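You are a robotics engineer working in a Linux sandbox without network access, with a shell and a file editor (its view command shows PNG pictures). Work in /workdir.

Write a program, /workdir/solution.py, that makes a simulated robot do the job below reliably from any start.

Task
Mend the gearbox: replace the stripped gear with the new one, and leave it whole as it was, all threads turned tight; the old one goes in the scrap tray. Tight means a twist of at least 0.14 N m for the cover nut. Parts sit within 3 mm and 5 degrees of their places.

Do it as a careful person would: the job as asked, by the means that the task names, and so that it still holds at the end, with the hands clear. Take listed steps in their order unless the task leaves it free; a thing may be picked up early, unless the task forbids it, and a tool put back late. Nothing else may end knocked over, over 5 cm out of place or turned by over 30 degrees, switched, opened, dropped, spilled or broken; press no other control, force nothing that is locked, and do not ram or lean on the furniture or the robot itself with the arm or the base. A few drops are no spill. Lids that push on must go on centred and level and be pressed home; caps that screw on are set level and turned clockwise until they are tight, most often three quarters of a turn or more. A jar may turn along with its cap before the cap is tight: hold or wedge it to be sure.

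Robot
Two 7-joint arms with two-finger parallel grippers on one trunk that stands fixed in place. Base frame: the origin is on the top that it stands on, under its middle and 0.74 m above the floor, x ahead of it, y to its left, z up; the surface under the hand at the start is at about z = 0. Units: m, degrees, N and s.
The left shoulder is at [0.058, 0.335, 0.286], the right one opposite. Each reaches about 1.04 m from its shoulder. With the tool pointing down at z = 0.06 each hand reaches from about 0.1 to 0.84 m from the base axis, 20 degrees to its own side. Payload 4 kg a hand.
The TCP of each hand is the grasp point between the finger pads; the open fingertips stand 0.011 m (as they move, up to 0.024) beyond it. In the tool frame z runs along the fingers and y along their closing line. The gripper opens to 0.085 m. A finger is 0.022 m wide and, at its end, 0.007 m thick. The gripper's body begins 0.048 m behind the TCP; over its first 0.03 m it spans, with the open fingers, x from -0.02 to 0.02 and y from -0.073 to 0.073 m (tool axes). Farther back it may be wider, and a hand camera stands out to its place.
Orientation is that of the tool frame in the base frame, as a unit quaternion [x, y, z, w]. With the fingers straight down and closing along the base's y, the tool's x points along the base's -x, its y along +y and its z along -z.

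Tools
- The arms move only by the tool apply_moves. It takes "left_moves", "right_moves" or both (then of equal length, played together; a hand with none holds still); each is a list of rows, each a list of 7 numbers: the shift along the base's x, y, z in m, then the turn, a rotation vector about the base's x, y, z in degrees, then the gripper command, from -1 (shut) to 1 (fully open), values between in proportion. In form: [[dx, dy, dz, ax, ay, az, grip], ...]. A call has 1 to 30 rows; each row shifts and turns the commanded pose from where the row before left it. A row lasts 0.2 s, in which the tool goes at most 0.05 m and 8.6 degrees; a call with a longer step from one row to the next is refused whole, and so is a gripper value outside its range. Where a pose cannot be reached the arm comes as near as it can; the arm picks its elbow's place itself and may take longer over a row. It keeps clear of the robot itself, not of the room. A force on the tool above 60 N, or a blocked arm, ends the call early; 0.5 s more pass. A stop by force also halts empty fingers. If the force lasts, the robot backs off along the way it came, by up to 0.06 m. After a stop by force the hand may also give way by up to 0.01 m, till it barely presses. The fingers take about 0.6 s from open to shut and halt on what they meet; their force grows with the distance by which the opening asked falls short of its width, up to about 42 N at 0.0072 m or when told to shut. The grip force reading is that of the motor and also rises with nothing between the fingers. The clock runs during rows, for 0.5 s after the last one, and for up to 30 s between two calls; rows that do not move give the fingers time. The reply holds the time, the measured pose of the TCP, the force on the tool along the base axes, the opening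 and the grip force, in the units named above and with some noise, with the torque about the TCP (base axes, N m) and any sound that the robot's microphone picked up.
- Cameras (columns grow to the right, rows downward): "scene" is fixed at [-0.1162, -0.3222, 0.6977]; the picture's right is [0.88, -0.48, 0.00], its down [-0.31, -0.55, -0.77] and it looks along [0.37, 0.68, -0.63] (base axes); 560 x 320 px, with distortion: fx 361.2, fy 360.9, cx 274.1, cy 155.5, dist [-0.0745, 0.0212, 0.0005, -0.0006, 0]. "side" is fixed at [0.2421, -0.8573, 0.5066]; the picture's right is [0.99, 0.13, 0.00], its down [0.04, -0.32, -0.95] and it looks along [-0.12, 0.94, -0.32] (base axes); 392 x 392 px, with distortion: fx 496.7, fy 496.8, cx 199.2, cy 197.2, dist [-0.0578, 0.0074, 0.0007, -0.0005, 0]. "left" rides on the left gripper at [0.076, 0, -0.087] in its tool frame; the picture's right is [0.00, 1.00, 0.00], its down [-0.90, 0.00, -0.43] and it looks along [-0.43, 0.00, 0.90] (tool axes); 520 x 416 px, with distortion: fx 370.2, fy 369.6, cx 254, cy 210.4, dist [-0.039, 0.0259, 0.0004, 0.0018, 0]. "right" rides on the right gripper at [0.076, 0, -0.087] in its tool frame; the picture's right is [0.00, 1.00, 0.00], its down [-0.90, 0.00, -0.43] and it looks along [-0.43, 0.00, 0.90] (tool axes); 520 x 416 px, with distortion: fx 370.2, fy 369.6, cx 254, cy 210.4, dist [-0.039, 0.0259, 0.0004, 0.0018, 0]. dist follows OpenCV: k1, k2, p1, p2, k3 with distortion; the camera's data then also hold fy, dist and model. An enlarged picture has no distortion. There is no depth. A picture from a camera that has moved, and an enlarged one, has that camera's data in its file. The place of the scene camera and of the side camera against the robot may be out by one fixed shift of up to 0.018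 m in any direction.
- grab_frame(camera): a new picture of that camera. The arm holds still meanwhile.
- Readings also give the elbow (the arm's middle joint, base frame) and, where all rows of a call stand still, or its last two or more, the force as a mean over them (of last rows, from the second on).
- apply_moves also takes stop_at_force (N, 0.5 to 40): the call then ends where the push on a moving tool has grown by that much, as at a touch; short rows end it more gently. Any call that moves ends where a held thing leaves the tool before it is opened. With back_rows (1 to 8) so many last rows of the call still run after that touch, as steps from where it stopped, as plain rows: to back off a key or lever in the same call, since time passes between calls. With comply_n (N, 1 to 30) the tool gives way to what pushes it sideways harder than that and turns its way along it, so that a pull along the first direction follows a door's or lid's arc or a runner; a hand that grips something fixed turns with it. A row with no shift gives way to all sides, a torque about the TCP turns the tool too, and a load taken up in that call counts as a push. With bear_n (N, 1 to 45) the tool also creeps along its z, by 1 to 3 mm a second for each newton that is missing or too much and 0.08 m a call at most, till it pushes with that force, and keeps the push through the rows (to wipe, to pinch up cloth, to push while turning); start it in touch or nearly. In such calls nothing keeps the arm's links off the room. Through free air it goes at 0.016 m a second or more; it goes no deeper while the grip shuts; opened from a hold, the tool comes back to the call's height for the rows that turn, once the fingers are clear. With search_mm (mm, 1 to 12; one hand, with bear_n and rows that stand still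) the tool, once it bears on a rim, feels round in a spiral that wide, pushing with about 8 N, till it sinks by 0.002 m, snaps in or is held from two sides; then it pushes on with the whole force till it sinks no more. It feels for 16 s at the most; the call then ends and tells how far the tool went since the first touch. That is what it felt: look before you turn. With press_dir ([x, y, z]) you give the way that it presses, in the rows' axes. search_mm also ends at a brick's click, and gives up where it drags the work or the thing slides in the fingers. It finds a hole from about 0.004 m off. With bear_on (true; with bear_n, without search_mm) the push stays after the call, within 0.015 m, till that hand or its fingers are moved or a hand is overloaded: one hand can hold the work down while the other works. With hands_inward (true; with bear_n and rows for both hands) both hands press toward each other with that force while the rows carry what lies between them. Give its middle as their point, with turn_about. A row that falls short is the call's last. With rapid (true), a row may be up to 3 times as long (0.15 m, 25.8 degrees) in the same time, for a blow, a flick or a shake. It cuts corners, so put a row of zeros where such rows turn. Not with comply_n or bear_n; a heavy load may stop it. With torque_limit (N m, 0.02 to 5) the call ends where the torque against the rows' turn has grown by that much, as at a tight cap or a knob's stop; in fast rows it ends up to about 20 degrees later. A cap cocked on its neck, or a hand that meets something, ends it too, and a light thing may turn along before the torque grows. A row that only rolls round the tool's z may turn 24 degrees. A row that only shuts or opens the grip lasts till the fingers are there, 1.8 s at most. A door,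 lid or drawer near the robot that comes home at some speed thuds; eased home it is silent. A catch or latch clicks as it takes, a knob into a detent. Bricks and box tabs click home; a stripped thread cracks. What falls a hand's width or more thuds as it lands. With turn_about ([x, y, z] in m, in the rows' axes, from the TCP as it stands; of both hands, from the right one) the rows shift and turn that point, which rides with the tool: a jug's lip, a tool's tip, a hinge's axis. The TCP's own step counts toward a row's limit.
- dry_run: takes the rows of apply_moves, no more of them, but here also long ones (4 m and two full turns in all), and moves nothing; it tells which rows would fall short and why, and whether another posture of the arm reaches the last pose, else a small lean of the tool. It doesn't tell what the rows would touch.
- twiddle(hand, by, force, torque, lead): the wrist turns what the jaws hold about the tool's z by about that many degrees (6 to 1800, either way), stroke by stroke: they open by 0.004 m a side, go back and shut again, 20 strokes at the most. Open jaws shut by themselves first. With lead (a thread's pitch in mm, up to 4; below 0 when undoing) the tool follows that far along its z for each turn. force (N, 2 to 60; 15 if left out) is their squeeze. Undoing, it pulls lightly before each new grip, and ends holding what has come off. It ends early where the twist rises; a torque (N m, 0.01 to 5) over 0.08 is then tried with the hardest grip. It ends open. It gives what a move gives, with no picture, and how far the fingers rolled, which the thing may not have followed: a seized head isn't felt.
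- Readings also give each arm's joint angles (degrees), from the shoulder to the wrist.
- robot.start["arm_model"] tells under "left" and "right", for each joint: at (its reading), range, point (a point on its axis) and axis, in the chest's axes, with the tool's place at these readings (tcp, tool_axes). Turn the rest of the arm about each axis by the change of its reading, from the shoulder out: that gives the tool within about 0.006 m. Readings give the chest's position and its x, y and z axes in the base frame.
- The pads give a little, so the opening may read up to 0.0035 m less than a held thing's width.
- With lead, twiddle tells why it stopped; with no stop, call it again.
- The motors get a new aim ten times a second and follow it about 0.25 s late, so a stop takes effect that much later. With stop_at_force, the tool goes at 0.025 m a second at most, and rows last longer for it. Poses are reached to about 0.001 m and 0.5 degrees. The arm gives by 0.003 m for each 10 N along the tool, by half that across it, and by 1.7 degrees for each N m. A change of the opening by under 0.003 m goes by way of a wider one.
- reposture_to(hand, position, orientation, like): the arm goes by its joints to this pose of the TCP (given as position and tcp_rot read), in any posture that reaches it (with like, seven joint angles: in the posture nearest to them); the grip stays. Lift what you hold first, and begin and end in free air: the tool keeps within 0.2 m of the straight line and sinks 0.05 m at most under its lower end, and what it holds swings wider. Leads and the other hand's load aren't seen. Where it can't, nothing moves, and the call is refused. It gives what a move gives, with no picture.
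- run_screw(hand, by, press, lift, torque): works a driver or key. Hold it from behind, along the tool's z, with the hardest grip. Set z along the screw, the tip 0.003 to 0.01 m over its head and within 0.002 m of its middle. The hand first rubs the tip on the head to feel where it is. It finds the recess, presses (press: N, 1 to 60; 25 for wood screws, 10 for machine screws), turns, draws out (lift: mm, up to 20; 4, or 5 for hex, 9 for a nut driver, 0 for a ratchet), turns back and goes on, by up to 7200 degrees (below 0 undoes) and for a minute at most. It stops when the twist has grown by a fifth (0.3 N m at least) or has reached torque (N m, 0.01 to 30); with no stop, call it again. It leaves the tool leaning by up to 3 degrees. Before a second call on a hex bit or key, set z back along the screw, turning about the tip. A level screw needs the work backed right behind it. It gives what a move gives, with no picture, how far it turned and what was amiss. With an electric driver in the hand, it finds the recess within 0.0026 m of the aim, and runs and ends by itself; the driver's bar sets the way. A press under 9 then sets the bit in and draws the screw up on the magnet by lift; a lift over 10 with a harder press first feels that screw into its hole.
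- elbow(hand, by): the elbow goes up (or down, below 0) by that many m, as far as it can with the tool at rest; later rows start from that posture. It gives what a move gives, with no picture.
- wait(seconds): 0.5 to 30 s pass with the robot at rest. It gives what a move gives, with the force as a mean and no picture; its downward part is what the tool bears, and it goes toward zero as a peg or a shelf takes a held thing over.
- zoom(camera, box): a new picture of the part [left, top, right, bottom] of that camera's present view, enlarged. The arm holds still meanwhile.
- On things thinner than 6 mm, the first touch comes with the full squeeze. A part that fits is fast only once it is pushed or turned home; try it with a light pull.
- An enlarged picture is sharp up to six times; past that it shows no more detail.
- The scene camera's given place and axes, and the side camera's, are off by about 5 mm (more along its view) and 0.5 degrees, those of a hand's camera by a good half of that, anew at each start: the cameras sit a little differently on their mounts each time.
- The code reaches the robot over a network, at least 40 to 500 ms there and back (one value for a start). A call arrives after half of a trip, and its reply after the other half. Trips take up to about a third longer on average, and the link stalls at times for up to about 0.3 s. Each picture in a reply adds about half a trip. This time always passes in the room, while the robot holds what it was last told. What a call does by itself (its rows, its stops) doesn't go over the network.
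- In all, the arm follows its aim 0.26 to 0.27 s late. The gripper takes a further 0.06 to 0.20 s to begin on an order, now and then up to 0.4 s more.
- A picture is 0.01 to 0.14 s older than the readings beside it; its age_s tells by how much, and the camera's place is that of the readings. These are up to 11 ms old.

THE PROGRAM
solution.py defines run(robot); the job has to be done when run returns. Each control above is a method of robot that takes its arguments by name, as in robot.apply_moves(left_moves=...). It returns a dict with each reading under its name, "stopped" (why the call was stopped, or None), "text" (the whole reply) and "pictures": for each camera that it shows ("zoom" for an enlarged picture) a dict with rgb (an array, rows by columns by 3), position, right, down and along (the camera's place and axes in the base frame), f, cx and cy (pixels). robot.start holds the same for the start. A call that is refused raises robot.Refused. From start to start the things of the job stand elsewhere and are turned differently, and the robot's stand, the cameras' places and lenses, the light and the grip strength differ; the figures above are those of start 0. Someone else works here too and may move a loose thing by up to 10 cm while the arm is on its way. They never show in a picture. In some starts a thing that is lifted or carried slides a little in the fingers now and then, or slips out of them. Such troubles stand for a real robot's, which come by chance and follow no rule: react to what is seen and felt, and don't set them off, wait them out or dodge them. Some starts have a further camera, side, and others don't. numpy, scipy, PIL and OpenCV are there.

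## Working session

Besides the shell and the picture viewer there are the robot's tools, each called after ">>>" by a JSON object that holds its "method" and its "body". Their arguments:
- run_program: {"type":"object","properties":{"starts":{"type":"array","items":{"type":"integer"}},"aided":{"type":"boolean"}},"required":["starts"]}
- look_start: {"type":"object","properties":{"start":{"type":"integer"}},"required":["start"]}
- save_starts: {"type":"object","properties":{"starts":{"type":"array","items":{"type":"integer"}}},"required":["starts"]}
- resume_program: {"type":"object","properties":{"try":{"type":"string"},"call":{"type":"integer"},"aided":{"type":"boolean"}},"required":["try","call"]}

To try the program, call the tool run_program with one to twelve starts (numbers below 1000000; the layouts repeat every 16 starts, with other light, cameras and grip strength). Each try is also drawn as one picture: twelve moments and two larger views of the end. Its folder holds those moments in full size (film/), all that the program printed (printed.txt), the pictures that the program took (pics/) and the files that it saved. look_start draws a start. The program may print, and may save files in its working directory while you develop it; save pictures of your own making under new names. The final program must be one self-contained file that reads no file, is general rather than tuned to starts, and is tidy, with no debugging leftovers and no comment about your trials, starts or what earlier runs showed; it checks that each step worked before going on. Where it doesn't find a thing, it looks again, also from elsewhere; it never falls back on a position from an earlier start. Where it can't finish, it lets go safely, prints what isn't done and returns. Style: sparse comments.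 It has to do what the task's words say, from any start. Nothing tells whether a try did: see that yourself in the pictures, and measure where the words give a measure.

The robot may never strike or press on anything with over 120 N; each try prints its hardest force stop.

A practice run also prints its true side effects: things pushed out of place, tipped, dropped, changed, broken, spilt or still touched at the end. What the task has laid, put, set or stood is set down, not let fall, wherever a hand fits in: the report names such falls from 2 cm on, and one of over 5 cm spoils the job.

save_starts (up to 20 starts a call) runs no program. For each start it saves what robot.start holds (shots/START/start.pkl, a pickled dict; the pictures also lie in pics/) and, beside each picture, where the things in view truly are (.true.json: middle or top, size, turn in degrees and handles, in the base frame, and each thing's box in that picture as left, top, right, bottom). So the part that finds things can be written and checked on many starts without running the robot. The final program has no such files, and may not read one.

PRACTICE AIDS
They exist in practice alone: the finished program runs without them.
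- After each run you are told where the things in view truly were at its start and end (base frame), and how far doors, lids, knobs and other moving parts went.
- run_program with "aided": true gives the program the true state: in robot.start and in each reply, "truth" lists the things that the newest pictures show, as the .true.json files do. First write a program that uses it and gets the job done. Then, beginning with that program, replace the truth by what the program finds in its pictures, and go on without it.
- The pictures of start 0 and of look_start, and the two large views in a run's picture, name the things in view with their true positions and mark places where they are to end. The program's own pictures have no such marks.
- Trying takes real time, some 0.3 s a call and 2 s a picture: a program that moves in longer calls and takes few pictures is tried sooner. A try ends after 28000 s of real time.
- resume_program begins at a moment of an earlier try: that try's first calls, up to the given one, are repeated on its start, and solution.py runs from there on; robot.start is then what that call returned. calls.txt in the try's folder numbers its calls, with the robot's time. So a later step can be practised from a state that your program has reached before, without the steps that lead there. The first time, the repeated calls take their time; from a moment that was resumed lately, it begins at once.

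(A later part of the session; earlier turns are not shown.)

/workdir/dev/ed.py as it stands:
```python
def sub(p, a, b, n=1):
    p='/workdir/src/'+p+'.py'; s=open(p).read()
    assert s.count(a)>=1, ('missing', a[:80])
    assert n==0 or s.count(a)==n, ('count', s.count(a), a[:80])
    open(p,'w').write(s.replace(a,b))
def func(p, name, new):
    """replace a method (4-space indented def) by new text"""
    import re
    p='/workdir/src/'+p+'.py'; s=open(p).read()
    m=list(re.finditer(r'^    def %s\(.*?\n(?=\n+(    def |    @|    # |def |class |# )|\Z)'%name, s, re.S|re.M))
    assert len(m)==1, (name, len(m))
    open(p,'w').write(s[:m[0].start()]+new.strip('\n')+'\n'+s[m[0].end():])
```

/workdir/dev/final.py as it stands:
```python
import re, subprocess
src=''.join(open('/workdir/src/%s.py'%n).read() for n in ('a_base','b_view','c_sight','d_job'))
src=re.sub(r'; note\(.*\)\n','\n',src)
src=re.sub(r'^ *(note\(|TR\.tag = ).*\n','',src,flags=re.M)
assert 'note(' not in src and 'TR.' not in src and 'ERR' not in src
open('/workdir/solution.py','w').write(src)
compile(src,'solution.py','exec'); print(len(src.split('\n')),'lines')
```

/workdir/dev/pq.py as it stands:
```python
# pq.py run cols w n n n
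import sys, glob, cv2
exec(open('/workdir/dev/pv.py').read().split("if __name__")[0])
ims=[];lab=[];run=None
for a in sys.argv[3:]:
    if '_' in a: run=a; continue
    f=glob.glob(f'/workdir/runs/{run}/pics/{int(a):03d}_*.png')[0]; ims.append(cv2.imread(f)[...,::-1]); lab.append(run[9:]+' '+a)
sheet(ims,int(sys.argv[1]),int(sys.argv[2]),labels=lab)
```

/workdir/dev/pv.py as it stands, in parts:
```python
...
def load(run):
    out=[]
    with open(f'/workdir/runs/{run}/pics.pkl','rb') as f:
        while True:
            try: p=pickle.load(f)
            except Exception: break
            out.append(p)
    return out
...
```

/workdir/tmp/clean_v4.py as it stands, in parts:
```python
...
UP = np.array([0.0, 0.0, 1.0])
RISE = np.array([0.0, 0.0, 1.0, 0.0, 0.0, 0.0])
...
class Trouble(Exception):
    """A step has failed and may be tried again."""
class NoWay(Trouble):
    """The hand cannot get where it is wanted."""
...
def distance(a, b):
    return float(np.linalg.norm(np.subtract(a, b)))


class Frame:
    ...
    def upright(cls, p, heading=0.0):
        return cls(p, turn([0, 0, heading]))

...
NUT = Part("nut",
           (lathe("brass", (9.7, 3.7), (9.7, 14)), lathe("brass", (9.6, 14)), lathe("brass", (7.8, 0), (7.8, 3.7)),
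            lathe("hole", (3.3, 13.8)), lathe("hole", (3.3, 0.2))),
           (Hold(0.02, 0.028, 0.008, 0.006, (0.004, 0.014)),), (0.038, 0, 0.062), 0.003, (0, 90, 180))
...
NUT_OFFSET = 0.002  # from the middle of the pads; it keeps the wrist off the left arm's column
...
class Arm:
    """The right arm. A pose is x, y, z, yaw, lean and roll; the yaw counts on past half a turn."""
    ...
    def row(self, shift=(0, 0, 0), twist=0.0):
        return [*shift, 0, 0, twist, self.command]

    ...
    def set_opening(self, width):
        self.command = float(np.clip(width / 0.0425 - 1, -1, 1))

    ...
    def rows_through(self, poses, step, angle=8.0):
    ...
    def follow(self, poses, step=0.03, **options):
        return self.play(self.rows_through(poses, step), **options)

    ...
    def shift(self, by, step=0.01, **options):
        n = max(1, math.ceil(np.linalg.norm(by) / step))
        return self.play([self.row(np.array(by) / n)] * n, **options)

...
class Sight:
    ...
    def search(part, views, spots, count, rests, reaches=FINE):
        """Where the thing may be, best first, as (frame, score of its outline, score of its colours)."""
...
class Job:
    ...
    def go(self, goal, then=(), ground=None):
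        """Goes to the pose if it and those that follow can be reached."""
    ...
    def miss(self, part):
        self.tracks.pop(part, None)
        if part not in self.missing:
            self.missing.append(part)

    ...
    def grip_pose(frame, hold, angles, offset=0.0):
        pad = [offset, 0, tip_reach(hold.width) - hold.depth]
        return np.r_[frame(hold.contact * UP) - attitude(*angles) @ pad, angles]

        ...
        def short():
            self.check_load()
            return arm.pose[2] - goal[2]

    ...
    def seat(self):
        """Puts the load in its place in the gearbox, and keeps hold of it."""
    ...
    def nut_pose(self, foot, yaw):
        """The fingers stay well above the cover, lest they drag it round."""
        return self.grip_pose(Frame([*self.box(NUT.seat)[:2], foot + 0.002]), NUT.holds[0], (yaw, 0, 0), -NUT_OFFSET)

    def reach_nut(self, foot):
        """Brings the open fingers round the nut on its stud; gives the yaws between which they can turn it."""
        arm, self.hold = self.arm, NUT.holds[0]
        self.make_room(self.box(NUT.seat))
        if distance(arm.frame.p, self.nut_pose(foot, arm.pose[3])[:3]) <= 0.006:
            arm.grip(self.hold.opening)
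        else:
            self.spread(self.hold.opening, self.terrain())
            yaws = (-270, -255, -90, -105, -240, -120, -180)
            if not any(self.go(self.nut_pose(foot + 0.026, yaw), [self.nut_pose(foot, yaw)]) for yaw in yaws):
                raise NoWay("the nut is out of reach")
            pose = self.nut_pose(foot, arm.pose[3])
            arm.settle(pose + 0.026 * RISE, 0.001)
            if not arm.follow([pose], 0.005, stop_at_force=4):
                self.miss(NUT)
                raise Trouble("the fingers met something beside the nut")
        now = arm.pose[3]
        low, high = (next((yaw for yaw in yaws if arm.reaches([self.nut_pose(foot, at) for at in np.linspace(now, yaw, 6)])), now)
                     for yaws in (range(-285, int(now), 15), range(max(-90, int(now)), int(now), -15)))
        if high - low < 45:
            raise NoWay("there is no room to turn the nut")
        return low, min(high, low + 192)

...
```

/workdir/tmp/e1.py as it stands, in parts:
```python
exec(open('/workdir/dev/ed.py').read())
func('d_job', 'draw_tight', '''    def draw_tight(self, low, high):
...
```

```bash
cd /workdir; cat > solution.py <<'E'
def run(robot):
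    r = robot.start
    g = r["right_grip_width"] / 0.0425 - 1
    print(r["stopped"])
    print(r["text"][-330:])
    for dx, dy in ((0, 0), (0, 0.0005), (0, 0.001), (0, 0.002), (-0.001, 0), (-0.001, 0.001), (-0.002, 0.002), (0.001, 0.001)):
        print(dx, dy, robot.dry_run(right_moves=[[dx / 6, dy / 6, -0.026 / 6, 0, 0, 0, g]] * 6)["text"][:260])
    for a in (-1, -0.3, 0.3, 1):
        print(a, robot.dry_run(right_moves=[[0, 0, -0.026 / 6, 0, 0, a / 6, g]] * 6)["text"][:260])
E
```

```text
(no output)
```

>>> {"method": "resume_program", "body": {"try": "073_start165", "call": 42}}

```text
start 165: the program ran to its end; ended at 73 s after 12 calls; force stops 0; side effects: none; picture: runs/076_start165/film.png
truly, at the start (base frame, m): new gear middle [0.229, 0.102, 0.024], turned -15.0 degrees; clutch spindle middle [0.16, 0.223, 0.057], turned -90.0 degrees; gear cover middle [0.16, 0.24, 0.058], turned -90.0 degrees; cover nut middle [0.16, 0.278, 0.069], turned -90.0 degrees; stripped gear middle [0.16, 0.247, 0.046], turned -90.0 degrees; scrap tray top [0.071, 0.169, 0.004], turned -8.0 degrees; gearbox leaflet middle [0.385, 0.264, 0.133], turned -88.0 degrees; coil former leaflet middle [0.384, -0.31, 0.133], turned -90.0 degrees; former cheek middle [0.125, -0.142, 0.02], turned -90.0 degrees; cheek rest middle [0.125, -0.142, 0.009], turned -90.0 degrees
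truly, at the end (base frame, m): new gear middle [0.229, 0.102, 0.024], turned -15.0 degrees; clutch spindle middle [0.16, 0.223, 0.057], turned -90.0 degrees; gear cover middle [0.16, 0.24, 0.058], turned -90.0 degrees; cover nut middle [0.16, 0.278, 0.069], turned -90.0 degrees; stripped gear middle [0.16, 0.247, 0.046], turned -90.0 degrees; scrap tray top [0.071, 0.169, 0.004], turned -8.0 degrees; gear block middle [0.17, 0.385, 0.009], turned -90.0 degrees; scrap tray middle [0.071, 0.169, 0.013], turned -8.0 degrees; gearbox leaflet middle [0.385, 0.264, 0.133], turned -88.0 degrees; former cheek middle [0.125, -0.142, 0.02], turned -90.0 degrees; cheek rest middle [0.125, -0.142, 0.009], turned -90.0 degrees; former cheek middle [0.037, -0.142, 0.02], turned -92.0 degrees
None
, 0.0, 0.01]
right_grip_width: 0.0362
right_grasp_force: 0.0
right_joint angles: [89.3, 51.7, 19.6, 63.6, -16.8, 67.4, -160.4]
right_elbow: [0.0681, -0.0002, 0.5485]
right joints allow a turn about the tool's z of: [0.0, -110.0]
chest position: [0.0001, 0.0, 0.2857]
chest axes: [[1.0, 0.0, 0.0], [0.0, 1.0, 0.0], [0.0, 0.0, 1.0]]
0 0 every row is in reach
0 0.0005 every row is in reach
0 0.001 right hand would fall short: row 3 (row 3: the arm would meet the robot's body; short by 0.004 m and 0.0 degrees; no clear posture reaches the last pose from here; it does with the tool turned by [0.0, 15.0, 0.0] degrees about the base axes)
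0 0.002 right hand would fall short: row 3, 6 (row 3: the arm would meet the robot's body; short by 0.004 m and 0.0 degrees; no clear posture reaches the last pose from here; it does with the tool turned by [0.0, 15.0, 0.0] degrees about the base axes)
-0.001 0 every row is in reach
-0.001 0.001 right hand would fall short: row 3, 4, 5, 6 (row 3: the arm would meet the robot's body; short by 0.004 m and 0.0 degrees; no clear posture reaches the last pose from here; it does with the tool turned by [0.0, 15.0, 0.0] degrees about the base axes)
-0.002 0.002 right hand would fall short: row 2, 3, 4, 5, 6 (row 2: the arm would meet the robot's body; short by 0.004 m and 0.0 degrees; no clear posture reaches the last pose from here; it does with the tool turned by [0.0, 15.0, 0.0] degrees about the base axes)
0.001 0.001 every row is in reach
-1 right hand would fall short: row 3 (row 3: the arm would meet the robot's body; short by 0.003 m and 0.0 degrees; no clear posture reaches the last pose from here; it does with the tool turned by [0.0, 15.0, 0.0] degrees about the base axes)
-0.3 every row is in reach
0.3 every row is in reach
1 every row is in reach
```

```bash
cd /workdir; cp tmp/clean_v4.py solution.py
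```

```text
(no output)
```

```bash
cd /workdir; python3 - <<'E'
s=open('tmp/clean_v4.py').read()
s+='''

def run(robot):
    import re
    arm = Arm.__new__(Arm); arm.robot, arm.reply = robot, robot.start; arm.set_opening(arm.width)
    def pose(foot, yaw, d):
        return Job.grip_pose(Frame([0.1598 - 0.87 * d, 0.278 + 0.49 * d, foot + 0.002]), NUT.holds[0], (yaw, 0, 0), -NUT_OFFSET)
    foot = NUT.seat[2]
    print(arm.pose.round(4), pose(foot + 0.026, -270, 0).round(4))
    arm.shift([0.02, -0.02, 0.01])
    for yaw in range(-285, -89, 15):
        p = pose(foot + 0.036, yaw, -0.02)
        ok = arm.follow([p])
        out = []
        for d in (-0.001, 0, 0.001, 0.002, 0.004):
            rows = arm.rows_through([pose(foot + 0.026, yaw, d)], 0.05) + [arm.row(-0.002 * UP)] * 13
            text = robot.dry_run(right_moves=np.array(rows, float).tolist())["text"]
            m = re.search(r"row ([0-9, ]+)\\(", text)
            out.append(m.group(1).replace(" ", "") if m else "ok" if "every" in text else "?")
        print(yaw, ok, " | ".join(out))
'''
open('solution.py','w').write(s)
E
```

```text
(no output)
```

>>> {"method": "resume_program", "body": {"try": "073_start165", "call": 42}}

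```text
start 165: the program ran to its end; ended at 120 s after 85 calls; force stops 0; side effects: none; picture: runs/077_start165/film.png
truly, at the start (base frame, m): new gear middle [0.229, 0.102, 0.024], turned -15.0 degrees; clutch spindle middle [0.16, 0.223, 0.057], turned -90.0 degrees; gear cover middle [0.16, 0.24, 0.058], turned -90.0 degrees; cover nut middle [0.16, 0.278, 0.069], turned -90.0 degrees; stripped gear middle [0.16, 0.247, 0.046], turned -90.0 degrees; scrap tray top [0.071, 0.169, 0.004], turned -8.0 degrees; gearbox leaflet middle [0.385, 0.264, 0.133], turned -88.0 degrees; coil former leaflet middle [0.384, -0.31, 0.133], turned -90.0 degrees; former cheek middle [0.125, -0.142, 0.02], turned -90.0 degrees; cheek rest middle [0.125, -0.142, 0.009], turned -90.0 degrees
truly, at the end (base frame, m): new gear middle [0.229, 0.102, 0.024], turned -15.0 degrees; clutch spindle middle [0.16, 0.223, 0.057], turned -90.0 degrees; gear cover middle [0.16, 0.24, 0.058], turned -90.0 degrees; cover nut middle [0.16, 0.278, 0.069], turned -90.0 degrees; stripped gear middle [0.16, 0.247, 0.046], turned -90.0 degrees; scrap tray top [0.071, 0.169, 0.004], turned -8.0 degrees; gear block middle [0.17, 0.385, 0.009], turned -90.0 degrees; scrap tray middle [0.071, 0.169, 0.013], turned -8.0 degrees; gearbox leaflet middle [0.385, 0.264, 0.133], turned -88.0 degrees; former cheek middle [0.125, -0.142, 0.02], turned -90.0 degrees; cheek rest middle [0.125, -0.142, 0.009], turned -90.0 degrees; former cheek middle [0.037, -0.142, 0.02], turned -92.0 degrees
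[ 1.600000e-01  2.751000e-01  1.120000e-01 -2.703243e+02  8.170000e-02
 -2.429000e-01] [ 1.598e-01  2.760e-01  1.163e-01 -2.700e+02  0.000e+00  0.000e+00]
-285 True 1 | 1 | 1 | 1 | 1
-270 True ok | ok | ok | 1 | 1
-255 True ok | ok | ok | ok | ok
-240 True ok | ok | ok | ok | ok
-225 True ok | ok | ok | ok | 1
-210 True ok | ok | ok | ok | ok
-195 True ok | ok | ok | ok | ok
-180 True ok | ok | ok | ok | ok
-165 True ok | ok | ok | ok | ok
-150 True ok | ok | ok | 1 | 1
-135 True 1 | 1 | 1 | 1 | 1
-120 True 1 | 1 | 1 | 1 | 1
-105 True 1 | 1 | 1 | 1 | 1
-90 True 1 | 1 | 1 | 1 | 1
```

```bash
cd /workdir; cp solution.py tmp/probe_map.py; cp tmp/clean_v4.py solution.py
```

```text
(no output)
```

```bash
cd /workdir; python3 - <<'E'
exec(open('/workdir/dev/ed.py').read())
sub('d_job','''            yaws = (-270, -255, -90, -105, -240, -120, -180)
            if not any(self.go(self.nut_pose(foot + 0.026, yaw), [self.nut_pose(foot, yaw)]) for yaw in yaws):
                raise NoWay("the nut is out of reach")
            pose = self.nut_pose(foot, arm.pose[3])
            arm.settle(pose + 0.026 * RISE, 0.001)
            if not arm.follow([pose], 0.005, stop_at_force=4):
                self.miss(NUT)
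                raise Trouble("the fingers met something beside the nut")
''','''            ways = product((0.003, 0.0), (-270, -255, -90, -105, -240, -120, -180))
            if not any(self.lower_to_nut(foot, yaw, spare) for spare, yaw in ways):
                raise NoWay("the nut is out of reach")
''')
sub('d_job','''    def reach_nut(self, foot):
''','''    def lower_to_nut(self, foot, yaw, spare):
        """False if, at this yaw, the arm lacks that much room towards the left arm's column or falls short."""
        arm, pose = self.arm, self.nut_pose(foot, yaw)
        rise, nearer = 0.026 * RISE, pose.copy()
        nearer[:2] += spare * (arm.left_base - pose[:2]) / distance(arm.left_base, pose[:2])
        if not self.go(pose + rise, [nearer + rise, nearer + rise / 2, nearer, pose]):
            return False
        pose = self.nut_pose(foot, arm.pose[3])
        arm.settle(pose + rise, 0.001)
        if arm.follow([pose], 0.005, stop_at_force=4):
            return True
        if arm.stopped:
            self.miss(NUT)
            raise Trouble("the fingers met something beside the nut")
        arm.shift((pose + rise - arm.pose)[2] * UP, 0.005, stop_at_force=4)
        return False

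    def reach_nut(self, foot):
''')
E
python3 dev/final.py && python3 dev/unused.py; diff tmp/clean_v4.py solution.py; cp solution.py tmp/clean_v5.py; python3 - <<'E'
import numpy as np, types
ns={}; exec(open('/workdir/solution.py').read(),ns)
J=ns['Job']; j=J.__new__(J); j.box=ns['Frame'].upright([0.16,0.24,0],-90)
calls=[]
class A:
    left_base=np.array([0.058,0.335]); stopped=False; pose=np.array([0.16,0.276,0.11,-255,0,0.])
    def settle(s,*a): calls.append('settle')
    def follow(s,*a,**k): return False
    def shift(s,by,*a,**k): calls.append(by)
j.arm=A(); j.go=lambda g,t:(print(g.round(4),[x.round(4).tolist() for x in t]),True)[1]
print(j.lower_to_nut(0.059,-255,0.003),calls)
E
```

```text
1990 lines
undefined? search {'FINE'}
longest 130 over120 0
1727a1728,1744
>     def lower_to_nut(self, foot, yaw, spare):
>         """False if, at this yaw, the arm lacks that much room towards the left arm's column or falls short."""
>         arm, pose = self.arm, self.nut_pose(foot, yaw)
>         rise, nearer = 0.026 * RISE, pose.copy()
>         nearer[:2] += spare * (arm.left_base - pose[:2]) / distance(arm.left_base, pose[:2])
>         if not self.go(pose + rise, [nearer + rise, nearer + rise / 2, nearer, pose]):
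>             return False
>         pose = self.nut_pose(foot, arm.pose[3])
>         arm.settle(pose + rise, 0.001)
>         if arm.follow([pose], 0.005, stop_at_force=4):
>             return True
>         if arm.stopped:
>             self.miss(NUT)
>             raise Trouble("the fingers met something beside the nut")
>         arm.shift((pose + rise - arm.pose)[2] * UP, 0.005, stop_at_force=4)
>         return False
> 
1736,1737c1753,1754
<             yaws = (-270, -255, -90, -105, -240, -120, -180)
<             if not any(self.go(self.nut_pose(foot + 0.026, yaw), [self.nut_pose(foot, yaw)]) for yaw in yaws):
---
>             ways = product((0.003, 0.0), (-270, -255, -90, -105, -240, -120, -180))
>             if not any(self.lower_to_nut(foot, yaw, spare) for spare, yaw in ways):
1739,1743d1755
<             pose = self.nut_pose(foot, arm.pose[3])
<             arm.settle(pose + 0.026 * RISE, 0.001)
<             if not arm.follow([pose], 0.005, stop_at_force=4):
<                 self.miss(NUT)
<                 raise Trouble("the fingers met something beside the nut")
[ 1.605e-01  2.001e-01  1.133e-01 -2.550e+02  0.000e+00  0.000e+00] [[0.1587, 0.2025, 0.1133, -255.0, 0.0, 0.0], [0.1587, 0.2025, 0.1003, -255.0, 0.0, 0.0], [0.1587, 0.2025, 0.0873, -255.0, 0.0, 0.0], [0.1605, 0.2001, 0.0873, -255.0, 0.0, 0.0]]
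False ['settle', array([0.    , 0.    , 0.0033])]
```

>>> {"method": "run_program", "body": {"starts": [165,181,197,172,173,174,175,176,177,178,179]}}

```text
start 165: the program ran to its end; ended at 939 s after 473 calls; force stops 0; side effects: none; picture: runs/078_start165/film.png
truly, at the start (base frame, m): new gear middle [0.229, 0.102, 0.024], turned -15.0 degrees; clutch spindle middle [0.16, 0.223, 0.057], turned -90.0 degrees; gear cover middle [0.16, 0.24, 0.058], turned -90.0 degrees; cover nut middle [0.16, 0.278, 0.069], turned -90.0 degrees; stripped gear middle [0.16, 0.247, 0.046], turned -90.0 degrees; scrap tray top [0.071, 0.169, 0.004], turned -8.0 degrees; gearbox leaflet middle [0.385, 0.264, 0.133], turned -88.0 degrees; coil former leaflet middle [0.384, -0.31, 0.133], turned -90.0 degrees; former cheek middle [0.125, -0.142, 0.02], turned -90.0 degrees; cheek rest middle [0.125, -0.142, 0.009], turned -90.0 degrees
truly, at the end (base frame, m): new gear middle [0.16, 0.247, 0.046], turned -16.0 degrees; clutch spindle middle [0.16, 0.223, 0.057], turned -90.0 degrees; gear cover middle [0.16, 0.24, 0.058], turned -90.0 degrees; cover nut middle [0.16, 0.278, 0.069], turned -17.0 degrees; stripped gear middle [0.071, 0.171, 0.028], turned -90.0 degrees; scrap tray top [0.071, 0.169, 0.004], turned -8.0 degrees; scrap tray middle [0.071, 0.169, 0.013], turned -8.0 degrees; gear block middle [0.17, 0.385, 0.009], turned -90.0 degrees; gearbox leaflet middle [0.385, 0.264, 0.133], turned -88.0 degrees; former cheek middle [0.125, -0.142, 0.02], turned -90.0 degrees; cheek rest middle [0.125, -0.142, 0.009], turned -90.0 degrees; former cheek middle [0.037, -0.142, 0.02], turned -92.0 degrees
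The nut is tightened with 0.22 N m.
The gearbox is mended.

start 181: the program ran to its end; ended at 881 s after 561 calls; force stops 0; side effects: none; picture: runs/078_start181/film.png
truly, at the start (base frame, m): new gear middle [0.229, 0.103, 0.024], turned -15.0 degrees; clutch spindle middle [0.16, 0.223, 0.057], turned -90.0 degrees; gear cover middle [0.16, 0.24, 0.058], turned -90.0 degrees; cover nut middle [0.16, 0.278, 0.069], turned -90.0 degrees; stripped gear middle [0.16, 0.247, 0.046], turned -90.0 degrees; scrap tray top [0.071, 0.169, 0.004], turned -8.0 degrees; gearbox leaflet middle [0.385, 0.264, 0.133], turned -88.0 degrees; former cheek middle [0.213, -0.142, 0.02], turned -88.0 degrees; gear block middle [0.17, 0.385, 0.009], turned -90.0 degrees
truly, at the end (base frame, m): new gear middle [0.16, 0.247, 0.046], turned -15.0 degrees; clutch spindle middle [0.16, 0.223, 0.057], turned -89.0 degrees; gear cover middle [0.16, 0.24, 0.058], turned -90.0 degrees; cover nut middle [0.16, 0.278, 0.069], turned -14.0 degrees; stripped gear middle [0.074, 0.17, 0.028], turned -90.0 degrees; scrap tray top [0.071, 0.169, 0.004], turned -8.0 degrees; scrap tray middle [0.071, 0.169, 0.013], turned -8.0 degrees; gear block middle [0.17, 0.385, 0.009], turned -90.0 degrees; gearbox leaflet middle [0.385, 0.264, 0.133], turned -88.0 degrees; former cheek middle [0.125, -0.142, 0.02], turned -90.0 degrees; former cheek middle [0.213, -0.142, 0.02], turned -88.0 degrees; cheek rest middle [0.125, -0.142, 0.009], turned -90.0 degrees; former cheek middle [0.037, -0.142, 0.02], turned -92.0 degrees
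The nut is tightened with 0.21 N m.
The gearbox is mended.

start 197: the program ran to its end; ended at 802 s after 453 calls; force stops 0; side effects: none; picture: runs/078_start197/film.png
truly, at the start (base frame, m): new gear middle [0.229, 0.103, 0.024], turned -15.0 degrees; clutch spindle middle [0.16, 0.223, 0.057], turned -90.0 degrees; gear cover middle [0.16, 0.24, 0.058], turned -90.0 degrees; cover nut middle [0.16, 0.278, 0.069], turned -90.0 degrees; stripped gear middle [0.16, 0.247, 0.046], turned -90.0 degrees; scrap tray top [0.071, 0.169, 0.004], turned -8.0 degrees; gearbox leaflet middle [0.385, 0.264, 0.133], turned -88.0 degrees; gear block middle [0.17, 0.385, 0.009], turned -90.0 degrees
truly, at the end (base frame, m): new gear middle [0.16, 0.247, 0.046], turned -15.0 degrees; clutch spindle middle [0.16, 0.223, 0.057], turned -90.0 degrees; gear cover middle [0.159, 0.24, 0.058], turned -90.0 degrees; cover nut middle [0.16, 0.278, 0.069], turned -15.0 degrees; stripped gear middle [0.071, 0.17, 0.028], turned -90.0 degrees; scrap tray top [0.071, 0.169, 0.004], turned -8.0 degrees; scrap tray middle [0.071, 0.169, 0.013], turned -8.0 degrees; gear block middle [0.17, 0.385, 0.009], turned -90.0 degrees; gearbox leaflet middle [0.385, 0.264, 0.133], turned -88.0 degrees; former cheek middle [0.125, -0.142, 0.02], turned -90.0 degrees; cheek rest middle [0.125, -0.142, 0.009], turned -90.0 degrees; former cheek middle [0.037, -0.142, 0.02], turned -92.0 degrees
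The nut is tightened with 0.24 N m.
The gearbox is mended.

start 172: the program ran to its end; ended at 738 s after 408 calls; force stops 0; side effects: none; picture: runs/078_start172/film.png
truly, at the start (base frame, m): new gear middle [0.264, 0.421, 0.024], turned 65.0 degrees; clutch spindle middle [0.16, 0.173, 0.057], turned -90.0 degrees; gear cover middle [0.16, 0.19, 0.058], turned -90.0 degrees; cover nut middle [0.16, 0.228, 0.069], turned -90.0 degrees; stripped gear middle [0.16, 0.197, 0.046], turned -90.0 degrees; scrap tray top [0.189, 0.03, 0.004], turned -87.0 degrees; gearbox leaflet middle [0.356, 0.138, 0.133], turned -92.0 degrees; scrap tray middle [0.189, 0.03, 0.013], turned -87.0 degrees; former cheek middle [0.213, -0.192, 0.02], turned -88.0 degrees; gear block middle [0.17, 0.335, 0.009], turned -90.0 degrees; former cheek middle [0.125, -0.192, 0.02], turned -90.0 degrees; cheek rest middle [0.125, -0.192, 0.009], turned -90.0 degrees
truly, at the end (base frame, m): new gear middle [0.16, 0.197, 0.046], turned 125.0 degrees; clutch spindle middle [0.16, 0.173, 0.057], turned -132.0 degrees; gear cover middle [0.16, 0.19, 0.058], turned -90.0 degrees; cover nut middle [0.16, 0.228, 0.069], turned -39.0 degrees; stripped gear middle [0.189, 0.031, 0.028], turned -75.0 degrees; scrap tray top [0.189, 0.03, 0.004], turned -87.0 degrees; gearbox leaflet middle [0.356, 0.138, 0.133], turned -92.0 degrees; gear block middle [0.17, 0.335, 0.009], turned -90.0 degrees; scrap tray middle [0.189, 0.03, 0.013], turned -87.0 degrees; former cheek middle [0.125, -0.192, 0.02], turned -90.0 degrees; former cheek middle [0.213, -0.192, 0.02], turned -88.0 degrees; cheek rest middle [0.125, -0.192, 0.009], turned -90.0 degrees; former cheek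 middle [0.037, -0.192, 0.02], turned -92.0 degrees
The nut is tightened with 0.24 N m.
The gearbox is mended.

start 173: the program ran to its end; ended at 653 s after 356 calls; force stops 0; side effects: none; picture: runs/078_start173/film.png
truly, at the start (base frame, m): new gear middle [0.245, 0.164, 0.024], turned -144.0 degrees; clutch spindle middle [0.16, 0.173, 0.057], turned -90.0 degrees; gear cover middle [0.16, 0.19, 0.058], turned -90.0 degrees; cover nut middle [0.16, 0.228, 0.069], turned -90.0 degrees; scrap tray top [0.169, 0.017, 0.004], turned -91.0 degrees; gearbox leaflet middle [0.384, 0.19, 0.133], turned -90.0 degrees; scrap tray middle [0.169, 0.017, 0.013], turned -91.0 degrees; former cheek middle [0.213, -0.192, 0.02], turned -88.0 degrees; former cheek middle [0.125, -0.192, 0.02], turned -90.0 degrees; coil former leaflet middle [0.384, -0.36, 0.133], turned -90.0 degrees; cheek rest middle [0.125, -0.192, 0.009], turned -90.0 degrees
truly, at the end (base frame, m): new gear middle [0.16, 0.197, 0.046], turned -139.0 degrees; clutch spindle middle [0.16, 0.173, 0.057], turned -90.0 degrees; gear cover middle [0.16, 0.191, 0.058], turned -90.0 degrees; cover nut middle [0.16, 0.228, 0.069], turned -29.0 degrees; stripped gear middle [0.169, 0.018, 0.028], turned -89.0 degrees; scrap tray top [0.169, 0.017, 0.004], turned -91.0 degrees; gearbox leaflet middle [0.384, 0.19, 0.133], turned -90.0 degrees; gear block middle [0.17, 0.335, 0.009], turned -90.0 degrees; scrap tray middle [0.169, 0.017, 0.013], turned -91.0 degrees; former cheek middle [0.125, -0.192, 0.02], turned -90.0 degrees; former cheek middle [0.213, -0.192, 0.02], turned -88.0 degrees; cheek rest middle [0.125, -0.192, 0.009], turned -90.0 degrees
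The nut is tightened with 0.18 N m.
The gearbox is mended.

start 174: the program ran to its end; ended at 894 s after 496 calls; force stops 0; side effects: none; picture: runs/078_start174/film.png
truly, at the start (base frame, m): new gear middle [0.066, 0.245, 0.024], turned -143.0 degrees; clutch spindle middle [0.16, 0.173, 0.057], turned -90.0 degrees; gear cover middle [0.16, 0.19, 0.058], turned -90.0 degrees; cover nut middle [0.16, 0.228, 0.069], turned -90.0 degrees; stripped gear middle [0.16, 0.197, 0.046], turned -90.0 degrees; scrap tray top [0.121, 0.0, 0.004], turned -64.0 degrees; gearbox leaflet middle [0.367, 0.194, 0.133], turned -88.0 degrees; scrap tray middle [0.121, 0.0, 0.013], turned -64.0 degrees; former cheek middle [0.213, -0.192, 0.02], turned -88.0 degrees; former cheek middle [0.125, -0.192, 0.02], turned -90.0 degrees; cheek rest middle [0.125, -0.192, 0.009], turned -90.0 degrees; gear block middle [0.17, 0.335, 0.009], turned -90.0 degrees
truly, at the end (base frame, m): new gear middle [0.16, 0.197, 0.046], turned -130.0 degrees; clutch spindle middle [0.16, 0.172, 0.057], turned -104.0 degrees; gear cover middle [0.16, 0.19, 0.058], turned -91.0 degrees; cover nut middle [0.16, 0.228, 0.069], turned -28.0 degrees; stripped gear middle [0.121, 0.0, 0.028], turned -36.0 degrees; scrap tray top [0.121, 0.0, 0.004], turned -64.0 degrees; gearbox leaflet middle [0.367, 0.194, 0.133], turned -88.0 degrees; gear block middle [0.17, 0.335, 0.009], turned -90.0 degrees; scrap tray middle [0.121, 0.0, 0.013], turned -64.0 degrees; former cheek middle [0.125, -0.192, 0.02], turned -90.0 degrees; former cheek middle [0.213, -0.192, 0.02], turned -88.0 degrees; cheek rest middle [0.125, -0.192, 0.009], turned -90.0 degrees; former cheek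 middle [0.037, -0.192, 0.02], turned -92.0 degrees
The cover does not come down to the bench.
The nut is tightened with 0.16 N m.
The gearbox is mended.

start 175: the program ran to its end; ended at 681 s after 400 calls; force stops 0; side effects: none; picture: runs/078_start175/film.png
truly, at the start (base frame, m): new gear middle [0.06, 0.141, 0.024], turned 34.0 degrees; clutch spindle middle [0.16, 0.173, 0.057], turned -90.0 degrees; gear cover middle [0.16, 0.19, 0.058], turned -90.0 degrees; cover nut middle [0.16, 0.228, 0.069], turned -90.0 degrees; stripped gear middle [0.16, 0.197, 0.046], turned -90.0 degrees; scrap tray top [0.13, 0.023, 0.004], turned -67.0 degrees; gearbox leaflet middle [0.362, 0.169, 0.133], turned -96.0 degrees; scrap tray middle [0.13, 0.023, 0.013], turned -67.0 degrees; former cheek middle [0.213, -0.192, 0.02], turned -88.0 degrees; former cheek middle [0.125, -0.192, 0.02], turned -90.0 degrees; cheek rest middle [0.125, -0.192, 0.009], turned -90.0 degrees; coil former leaflet middle [0.384, -0.36, 0.133], turned -90.0 degrees
truly, at the end (base frame, m): new gear middle [0.16, 0.197, 0.046], turned 38.0 degrees; clutch spindle middle [0.16, 0.172, 0.057], turned -91.0 degrees; gear cover middle [0.16, 0.189, 0.058], turned -91.0 degrees; cover nut middle [0.16, 0.228, 0.069], turned 39.0 degrees; stripped gear middle [0.131, 0.021, 0.028], turned -90.0 degrees; scrap tray top [0.13, 0.023, 0.004], turned -67.0 degrees; gearbox leaflet middle [0.362, 0.169, 0.133], turned -96.0 degrees; gear block middle [0.17, 0.335, 0.009], turned -90.0 degrees; scrap tray middle [0.13, 0.023, 0.013], turned -67.0 degrees; former cheek middle [0.125, -0.192, 0.02], turned -90.0 degrees; former cheek middle [0.213, -0.192, 0.02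], turned -88.0 degrees; cheek rest middle [0.125, -0.192, 0.009], turned -90.0 degrees
The nut is tightened with 0.23 N m.
The gearbox is mended.

start 176: the program ran to its end; ended at 641 s after 365 calls; force stops 0; side effects: none; picture: runs/078_start176/film.png
truly, at the start (base frame, m): new gear middle [0.262, 0.419, 0.024], turned -95.0 degrees; clutch spindle middle [0.16, 0.173, 0.057], turned -90.0 degrees; gear cover middle [0.16, 0.19, 0.058], turned -90.0 degrees; cover nut middle [0.16, 0.228, 0.069], turned -90.0 degrees; stripped gear middle [0.16, 0.197, 0.046], turned -90.0 degrees; scrap tray top [0.177, 0.039, 0.004], turned -106.0 degrees; gearbox leaflet middle [0.391, 0.153, 0.133], turned -90.0 degrees; scrap tray middle [0.177, 0.039, 0.013], turned -106.0 degrees; former cheek middle [0.213, -0.192, 0.02], turned -88.0 degrees; former cheek middle [0.125, -0.192, 0.02], turned -90.0 degrees; gear block middle [0.17, 0.335, 0.009], turned -90.0 degrees
truly, at the end (base frame, m): new gear middle [0.16, 0.197, 0.046], turned -81.0 degrees; clutch spindle middle [0.16, 0.173, 0.057], turned -90.0 degrees; gear cover middle [0.16, 0.19, 0.058], turned -90.0 degrees; cover nut middle [0.16, 0.228, 0.069], turned -30.0 degrees; scrap tray top [0.177, 0.039, 0.004], turned -106.0 degrees; gear block middle [0.17, 0.335, 0.009], turned -90.0 degrees; scrap tray middle [0.177, 0.039, 0.013], turned -106.0 degrees; gearbox leaflet middle [0.391, 0.153, 0.133], turned -90.0 degrees; former cheek middle [0.125, -0.192, 0.02], turned -90.0 degrees; former cheek middle [0.213, -0.192, 0.02], turned -88.0 degrees; cheek rest middle [0.125, -0.192, 0.009], turned -90.0 degrees; former cheek middle [0.037, -0.192, 0.02], turned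 -92.0 degrees
The nut is tightened with 0.16 N m.
The gearbox is mended.

start 177: the program ran to its end; ended at 970 s after 449 calls; force stops 0; side effects: none; picture: runs/078_start177/film.png
truly, at the start (base frame, m): new gear middle [0.239, 0.323, 0.024], turned 78.0 degrees; clutch spindle middle [0.16, 0.173, 0.057], turned -90.0 degrees; gear cover middle [0.16, 0.19, 0.058], turned -90.0 degrees; cover nut middle [0.16, 0.228, 0.069], turned -90.0 degrees; stripped gear middle [0.16, 0.197, 0.046], turned -90.0 degrees; scrap tray top [0.011, 0.18, 0.004], turned 171.0 degrees; gearbox leaflet middle [0.39, 0.182, 0.133], turned -89.0 degrees; former cheek middle [0.213, -0.192, 0.02], turned -88.0 degrees; gear block middle [0.17, 0.335, 0.009], turned -90.0 degrees; cheek rest middle [0.125, -0.192, 0.009], turned -90.0 degrees
truly, at the end (base frame, m): new gear middle [0.16, 0.197, 0.046], turned 90.0 degrees; clutch spindle middle [0.16, 0.173, 0.057], turned -89.0 degrees; gear cover middle [0.16, 0.19, 0.058], turned -90.0 degrees; cover nut middle [0.16, 0.228, 0.069], turned 30.0 degrees; stripped gear middle [0.012, 0.18, 0.028], turned -90.0 degrees; scrap tray top [0.011, 0.18, 0.004], turned 171.0 degrees; gear block middle [0.17, 0.335, 0.009], turned -90.0 degrees; scrap tray middle [0.011, 0.18, 0.013], turned 171.0 degrees; gearbox leaflet middle [0.39, 0.182, 0.133], turned -89.0 degrees; former cheek middle [0.213, -0.192, 0.02], turned -88.0 degrees; cheek rest middle [0.125, -0.192, 0.009], turned -90.0 degrees; former cheek middle [0.037, -0.192, 0.02], turned -92.0 degrees
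The nut is tightened with 0.23 N m.
The gearbox is mended.

start 178: the program ran to its end; ended at 960 s after 428 calls; force stops 0; side effects: none; picture: runs/078_start178/film.png
truly, at the start (base frame, m): new gear middle [0.241, 0.186, 0.024], turned 70.0 degrees; clutch spindle middle [0.16, 0.173, 0.057], turned -90.0 degrees; gear cover middle [0.16, 0.19, 0.058], turned -90.0 degrees; cover nut middle [0.16, 0.228, 0.069], turned -90.0 degrees; stripped gear middle [0.16, 0.197, 0.046], turned -90.0 degrees; scrap tray top [0.044, 0.172, 0.004], turned -12.0 degrees; gearbox leaflet middle [0.391, 0.178, 0.133], turned -90.0 degrees; former cheek middle [0.213, -0.192, 0.02], turned -88.0 degrees; gear block middle [0.17, 0.335, 0.009], turned -90.0 degrees; former cheek middle [0.125, -0.192, 0.02], turned -90.0 degrees; coil former leaflet middle [0.384, -0.36, 0.133], turned -90.0 degrees; cheek rest middle [0.125, -0.192, 0.009], turned -90.0 degrees
truly, at the end (base frame, m): new gear middle [0.16, 0.197, 0.046], turned 79.0 degrees; clutch spindle middle [0.16, 0.173, 0.057], turned -90.0 degrees; gear cover middle [0.159, 0.19, 0.058], turned -90.0 degrees; cover nut middle [0.16, 0.228, 0.069], turned 32.0 degrees; stripped gear middle [0.044, 0.172, 0.028], turned -90.0 degrees; scrap tray top [0.044, 0.172, 0.004], turned -12.0 degrees; scrap tray middle [0.044, 0.172, 0.013], turned -12.0 degrees; gear block middle [0.17, 0.335, 0.009], turned -90.0 degrees; gearbox leaflet middle [0.391, 0.178, 0.133], turned -90.0 degrees; former cheek middle [0.125, -0.192, 0.02], turned -90.0 degrees; former cheek middle [0.213, -0.192, 0.02], turned -88.0 degrees; cheek rest middle [0.125, -0.192, 0.009], turned -90.0 degrees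; former cheek middle [0.037, -0.192, 0.02], turned -92.0 degrees
The nut is tightened with 0.21 N m.
The gearbox is mended.

start 179: the program ran to its end; ended at 643 s after 380 calls; force stops 0; side effects: none; picture: runs/078_start179/film.png
truly, at the start (base frame, m): new gear middle [0.237, 0.304, 0.024], turned 177.0 degrees; clutch spindle middle [0.16, 0.173, 0.057], turned -90.0 degrees; gear cover middle [0.16, 0.19, 0.058], turned -90.0 degrees; cover nut middle [0.16, 0.228, 0.069], turned -90.0 degrees; stripped gear middle [0.16, 0.197, 0.046], turned -90.0 degrees; scrap tray top [0.141, 0.032, 0.004], turned -103.0 degrees; gearbox leaflet middle [0.384, 0.193, 0.133], turned -89.0 degrees; scrap tray middle [0.141, 0.032, 0.013], turned -103.0 degrees; former cheek middle [0.213, -0.192, 0.02], turned -88.0 degrees; former cheek middle [0.125, -0.192, 0.02], turned -90.0 degrees; cheek rest middle [0.125, -0.192, 0.009], turned -90.0 degrees; gear block middle [0.17, 0.335, 0.009], turned -90.0 degrees; coil former leaflet middle [0.384, -0.36, 0.133], turned -90.0 degrees
truly, at the end (base frame, m): new gear middle [0.16, 0.197, 0.046], turned 177.0 degrees; clutch spindle middle [0.16, 0.173, 0.057], turned -89.0 degrees; gear cover middle [0.16, 0.19, 0.058], turned -90.0 degrees; cover nut middle [0.16, 0.228, 0.069], turned 33.0 degrees; stripped gear middle [0.142, 0.032, 0.028], turned -90.0 degrees; scrap tray top [0.141, 0.032, 0.004], turned -103.0 degrees; gearbox leaflet middle [0.384, 0.193, 0.133], turned -89.0 degrees; gear block middle [0.17, 0.335, 0.009], turned -90.0 degrees; scrap tray middle [0.141, 0.032, 0.013], turned -103.0 degrees; former cheek middle [0.125, -0.192, 0.02], turned -90.0 degrees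; former cheek middle [0.213, -0.192, 0.02], turned -88.0 degrees; cheek rest middle [0.125, -0.192, 0.009], turned -90.0 degrees; former cheek middle [0.037, -0.192, 0.02], turned -92.0 degrees
The nut is tightened with 0.17 N m.
The gearbox is mended.
```

```bash
cd /workdir; cmp solution.py tmp/clean_v5.py && echo same
```

```text
same
```

View /workdir/runs/078_start176/film.png

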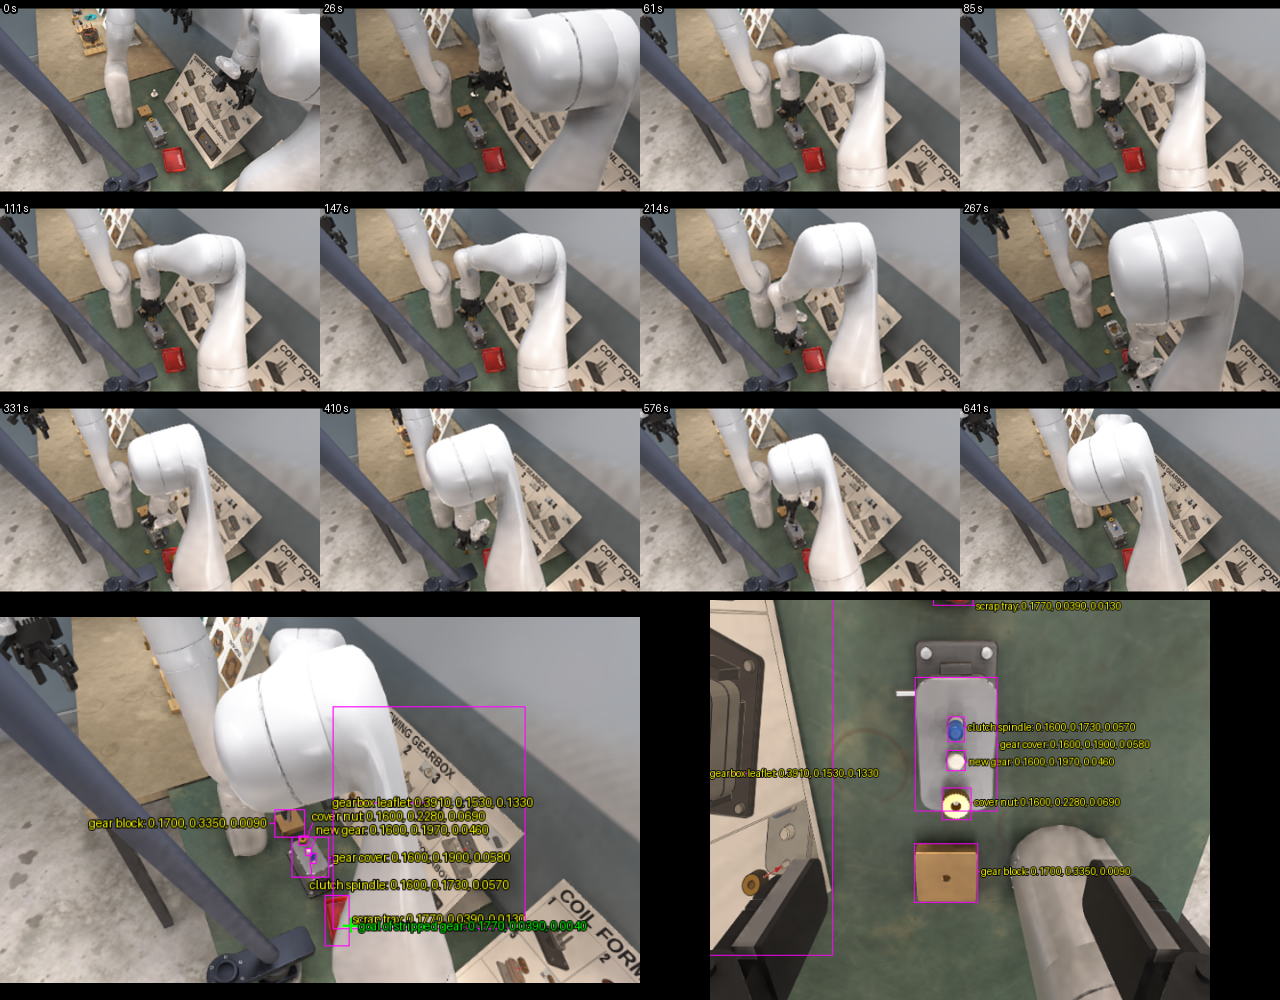

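View /workdir/runs/078_start174/film.png

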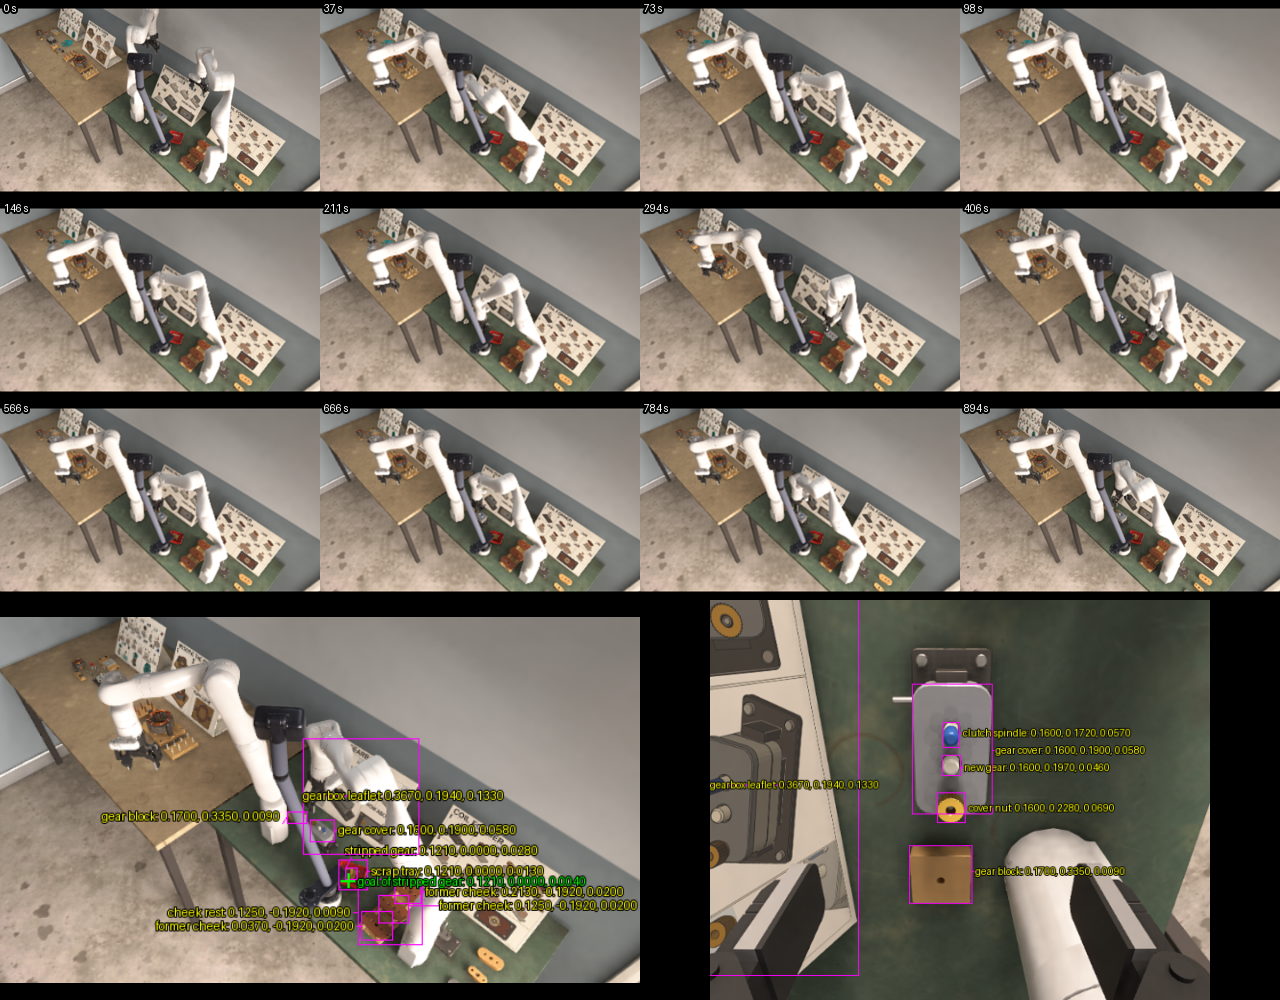

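```bash
cd /workdir; python3 - <<'E'
import glob,json,numpy as np,subprocess
fs=sorted(glob.glob('runs/078_start176/pics/*.json'),key=lambda f:int(f.split('/')[-1].split('_')[0]))
hit=[]
for f in fs:
    c=json.load(open(f))
    if 'along' not in c: continue
    d=np.array([0.177,0.039,0.02])-c['position']; z=d@c['along']; F=c.get('f',c.get('fx'))
    u,v=c['cx']+F*(d@c['right'])/z,c['cy']+F*(d@c['down'])/z
    if z>0 and 0<u<520 and 0<v<416: hit.append(f.split('/')[-1].split('_')[0])
print(hit, fs[-1])
subprocess.run(['python3','dev/pq.py','4','380','078_start176']+hit[-4:])
E
cmp solution.py tmp/clean_v5.py && cmp solution.py runs/078_start176/solution.py && echo final-is-tested
```

```text
['000', '000', '009', '013', '017', '022', '160', '185', '208', '209', '217'] runs/078_start176/pics/412_zoom.json
final-is-tested
```

View /workdir/tmp/a.png

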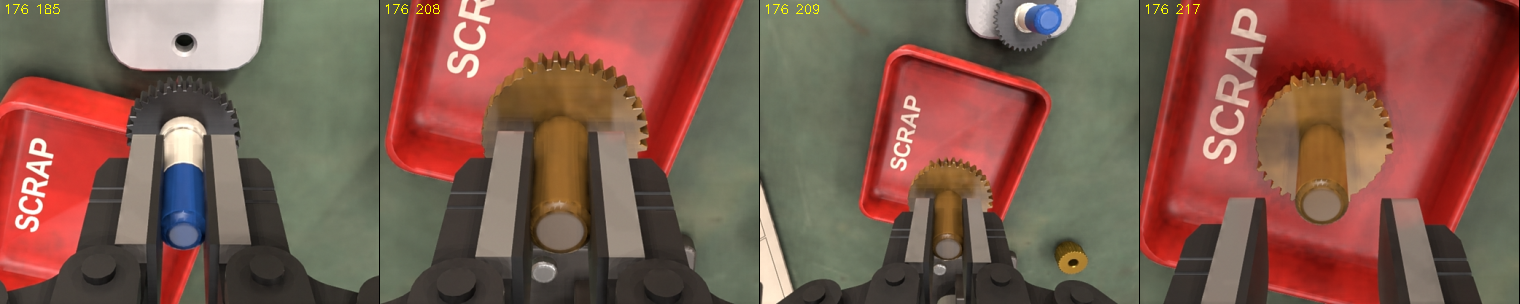

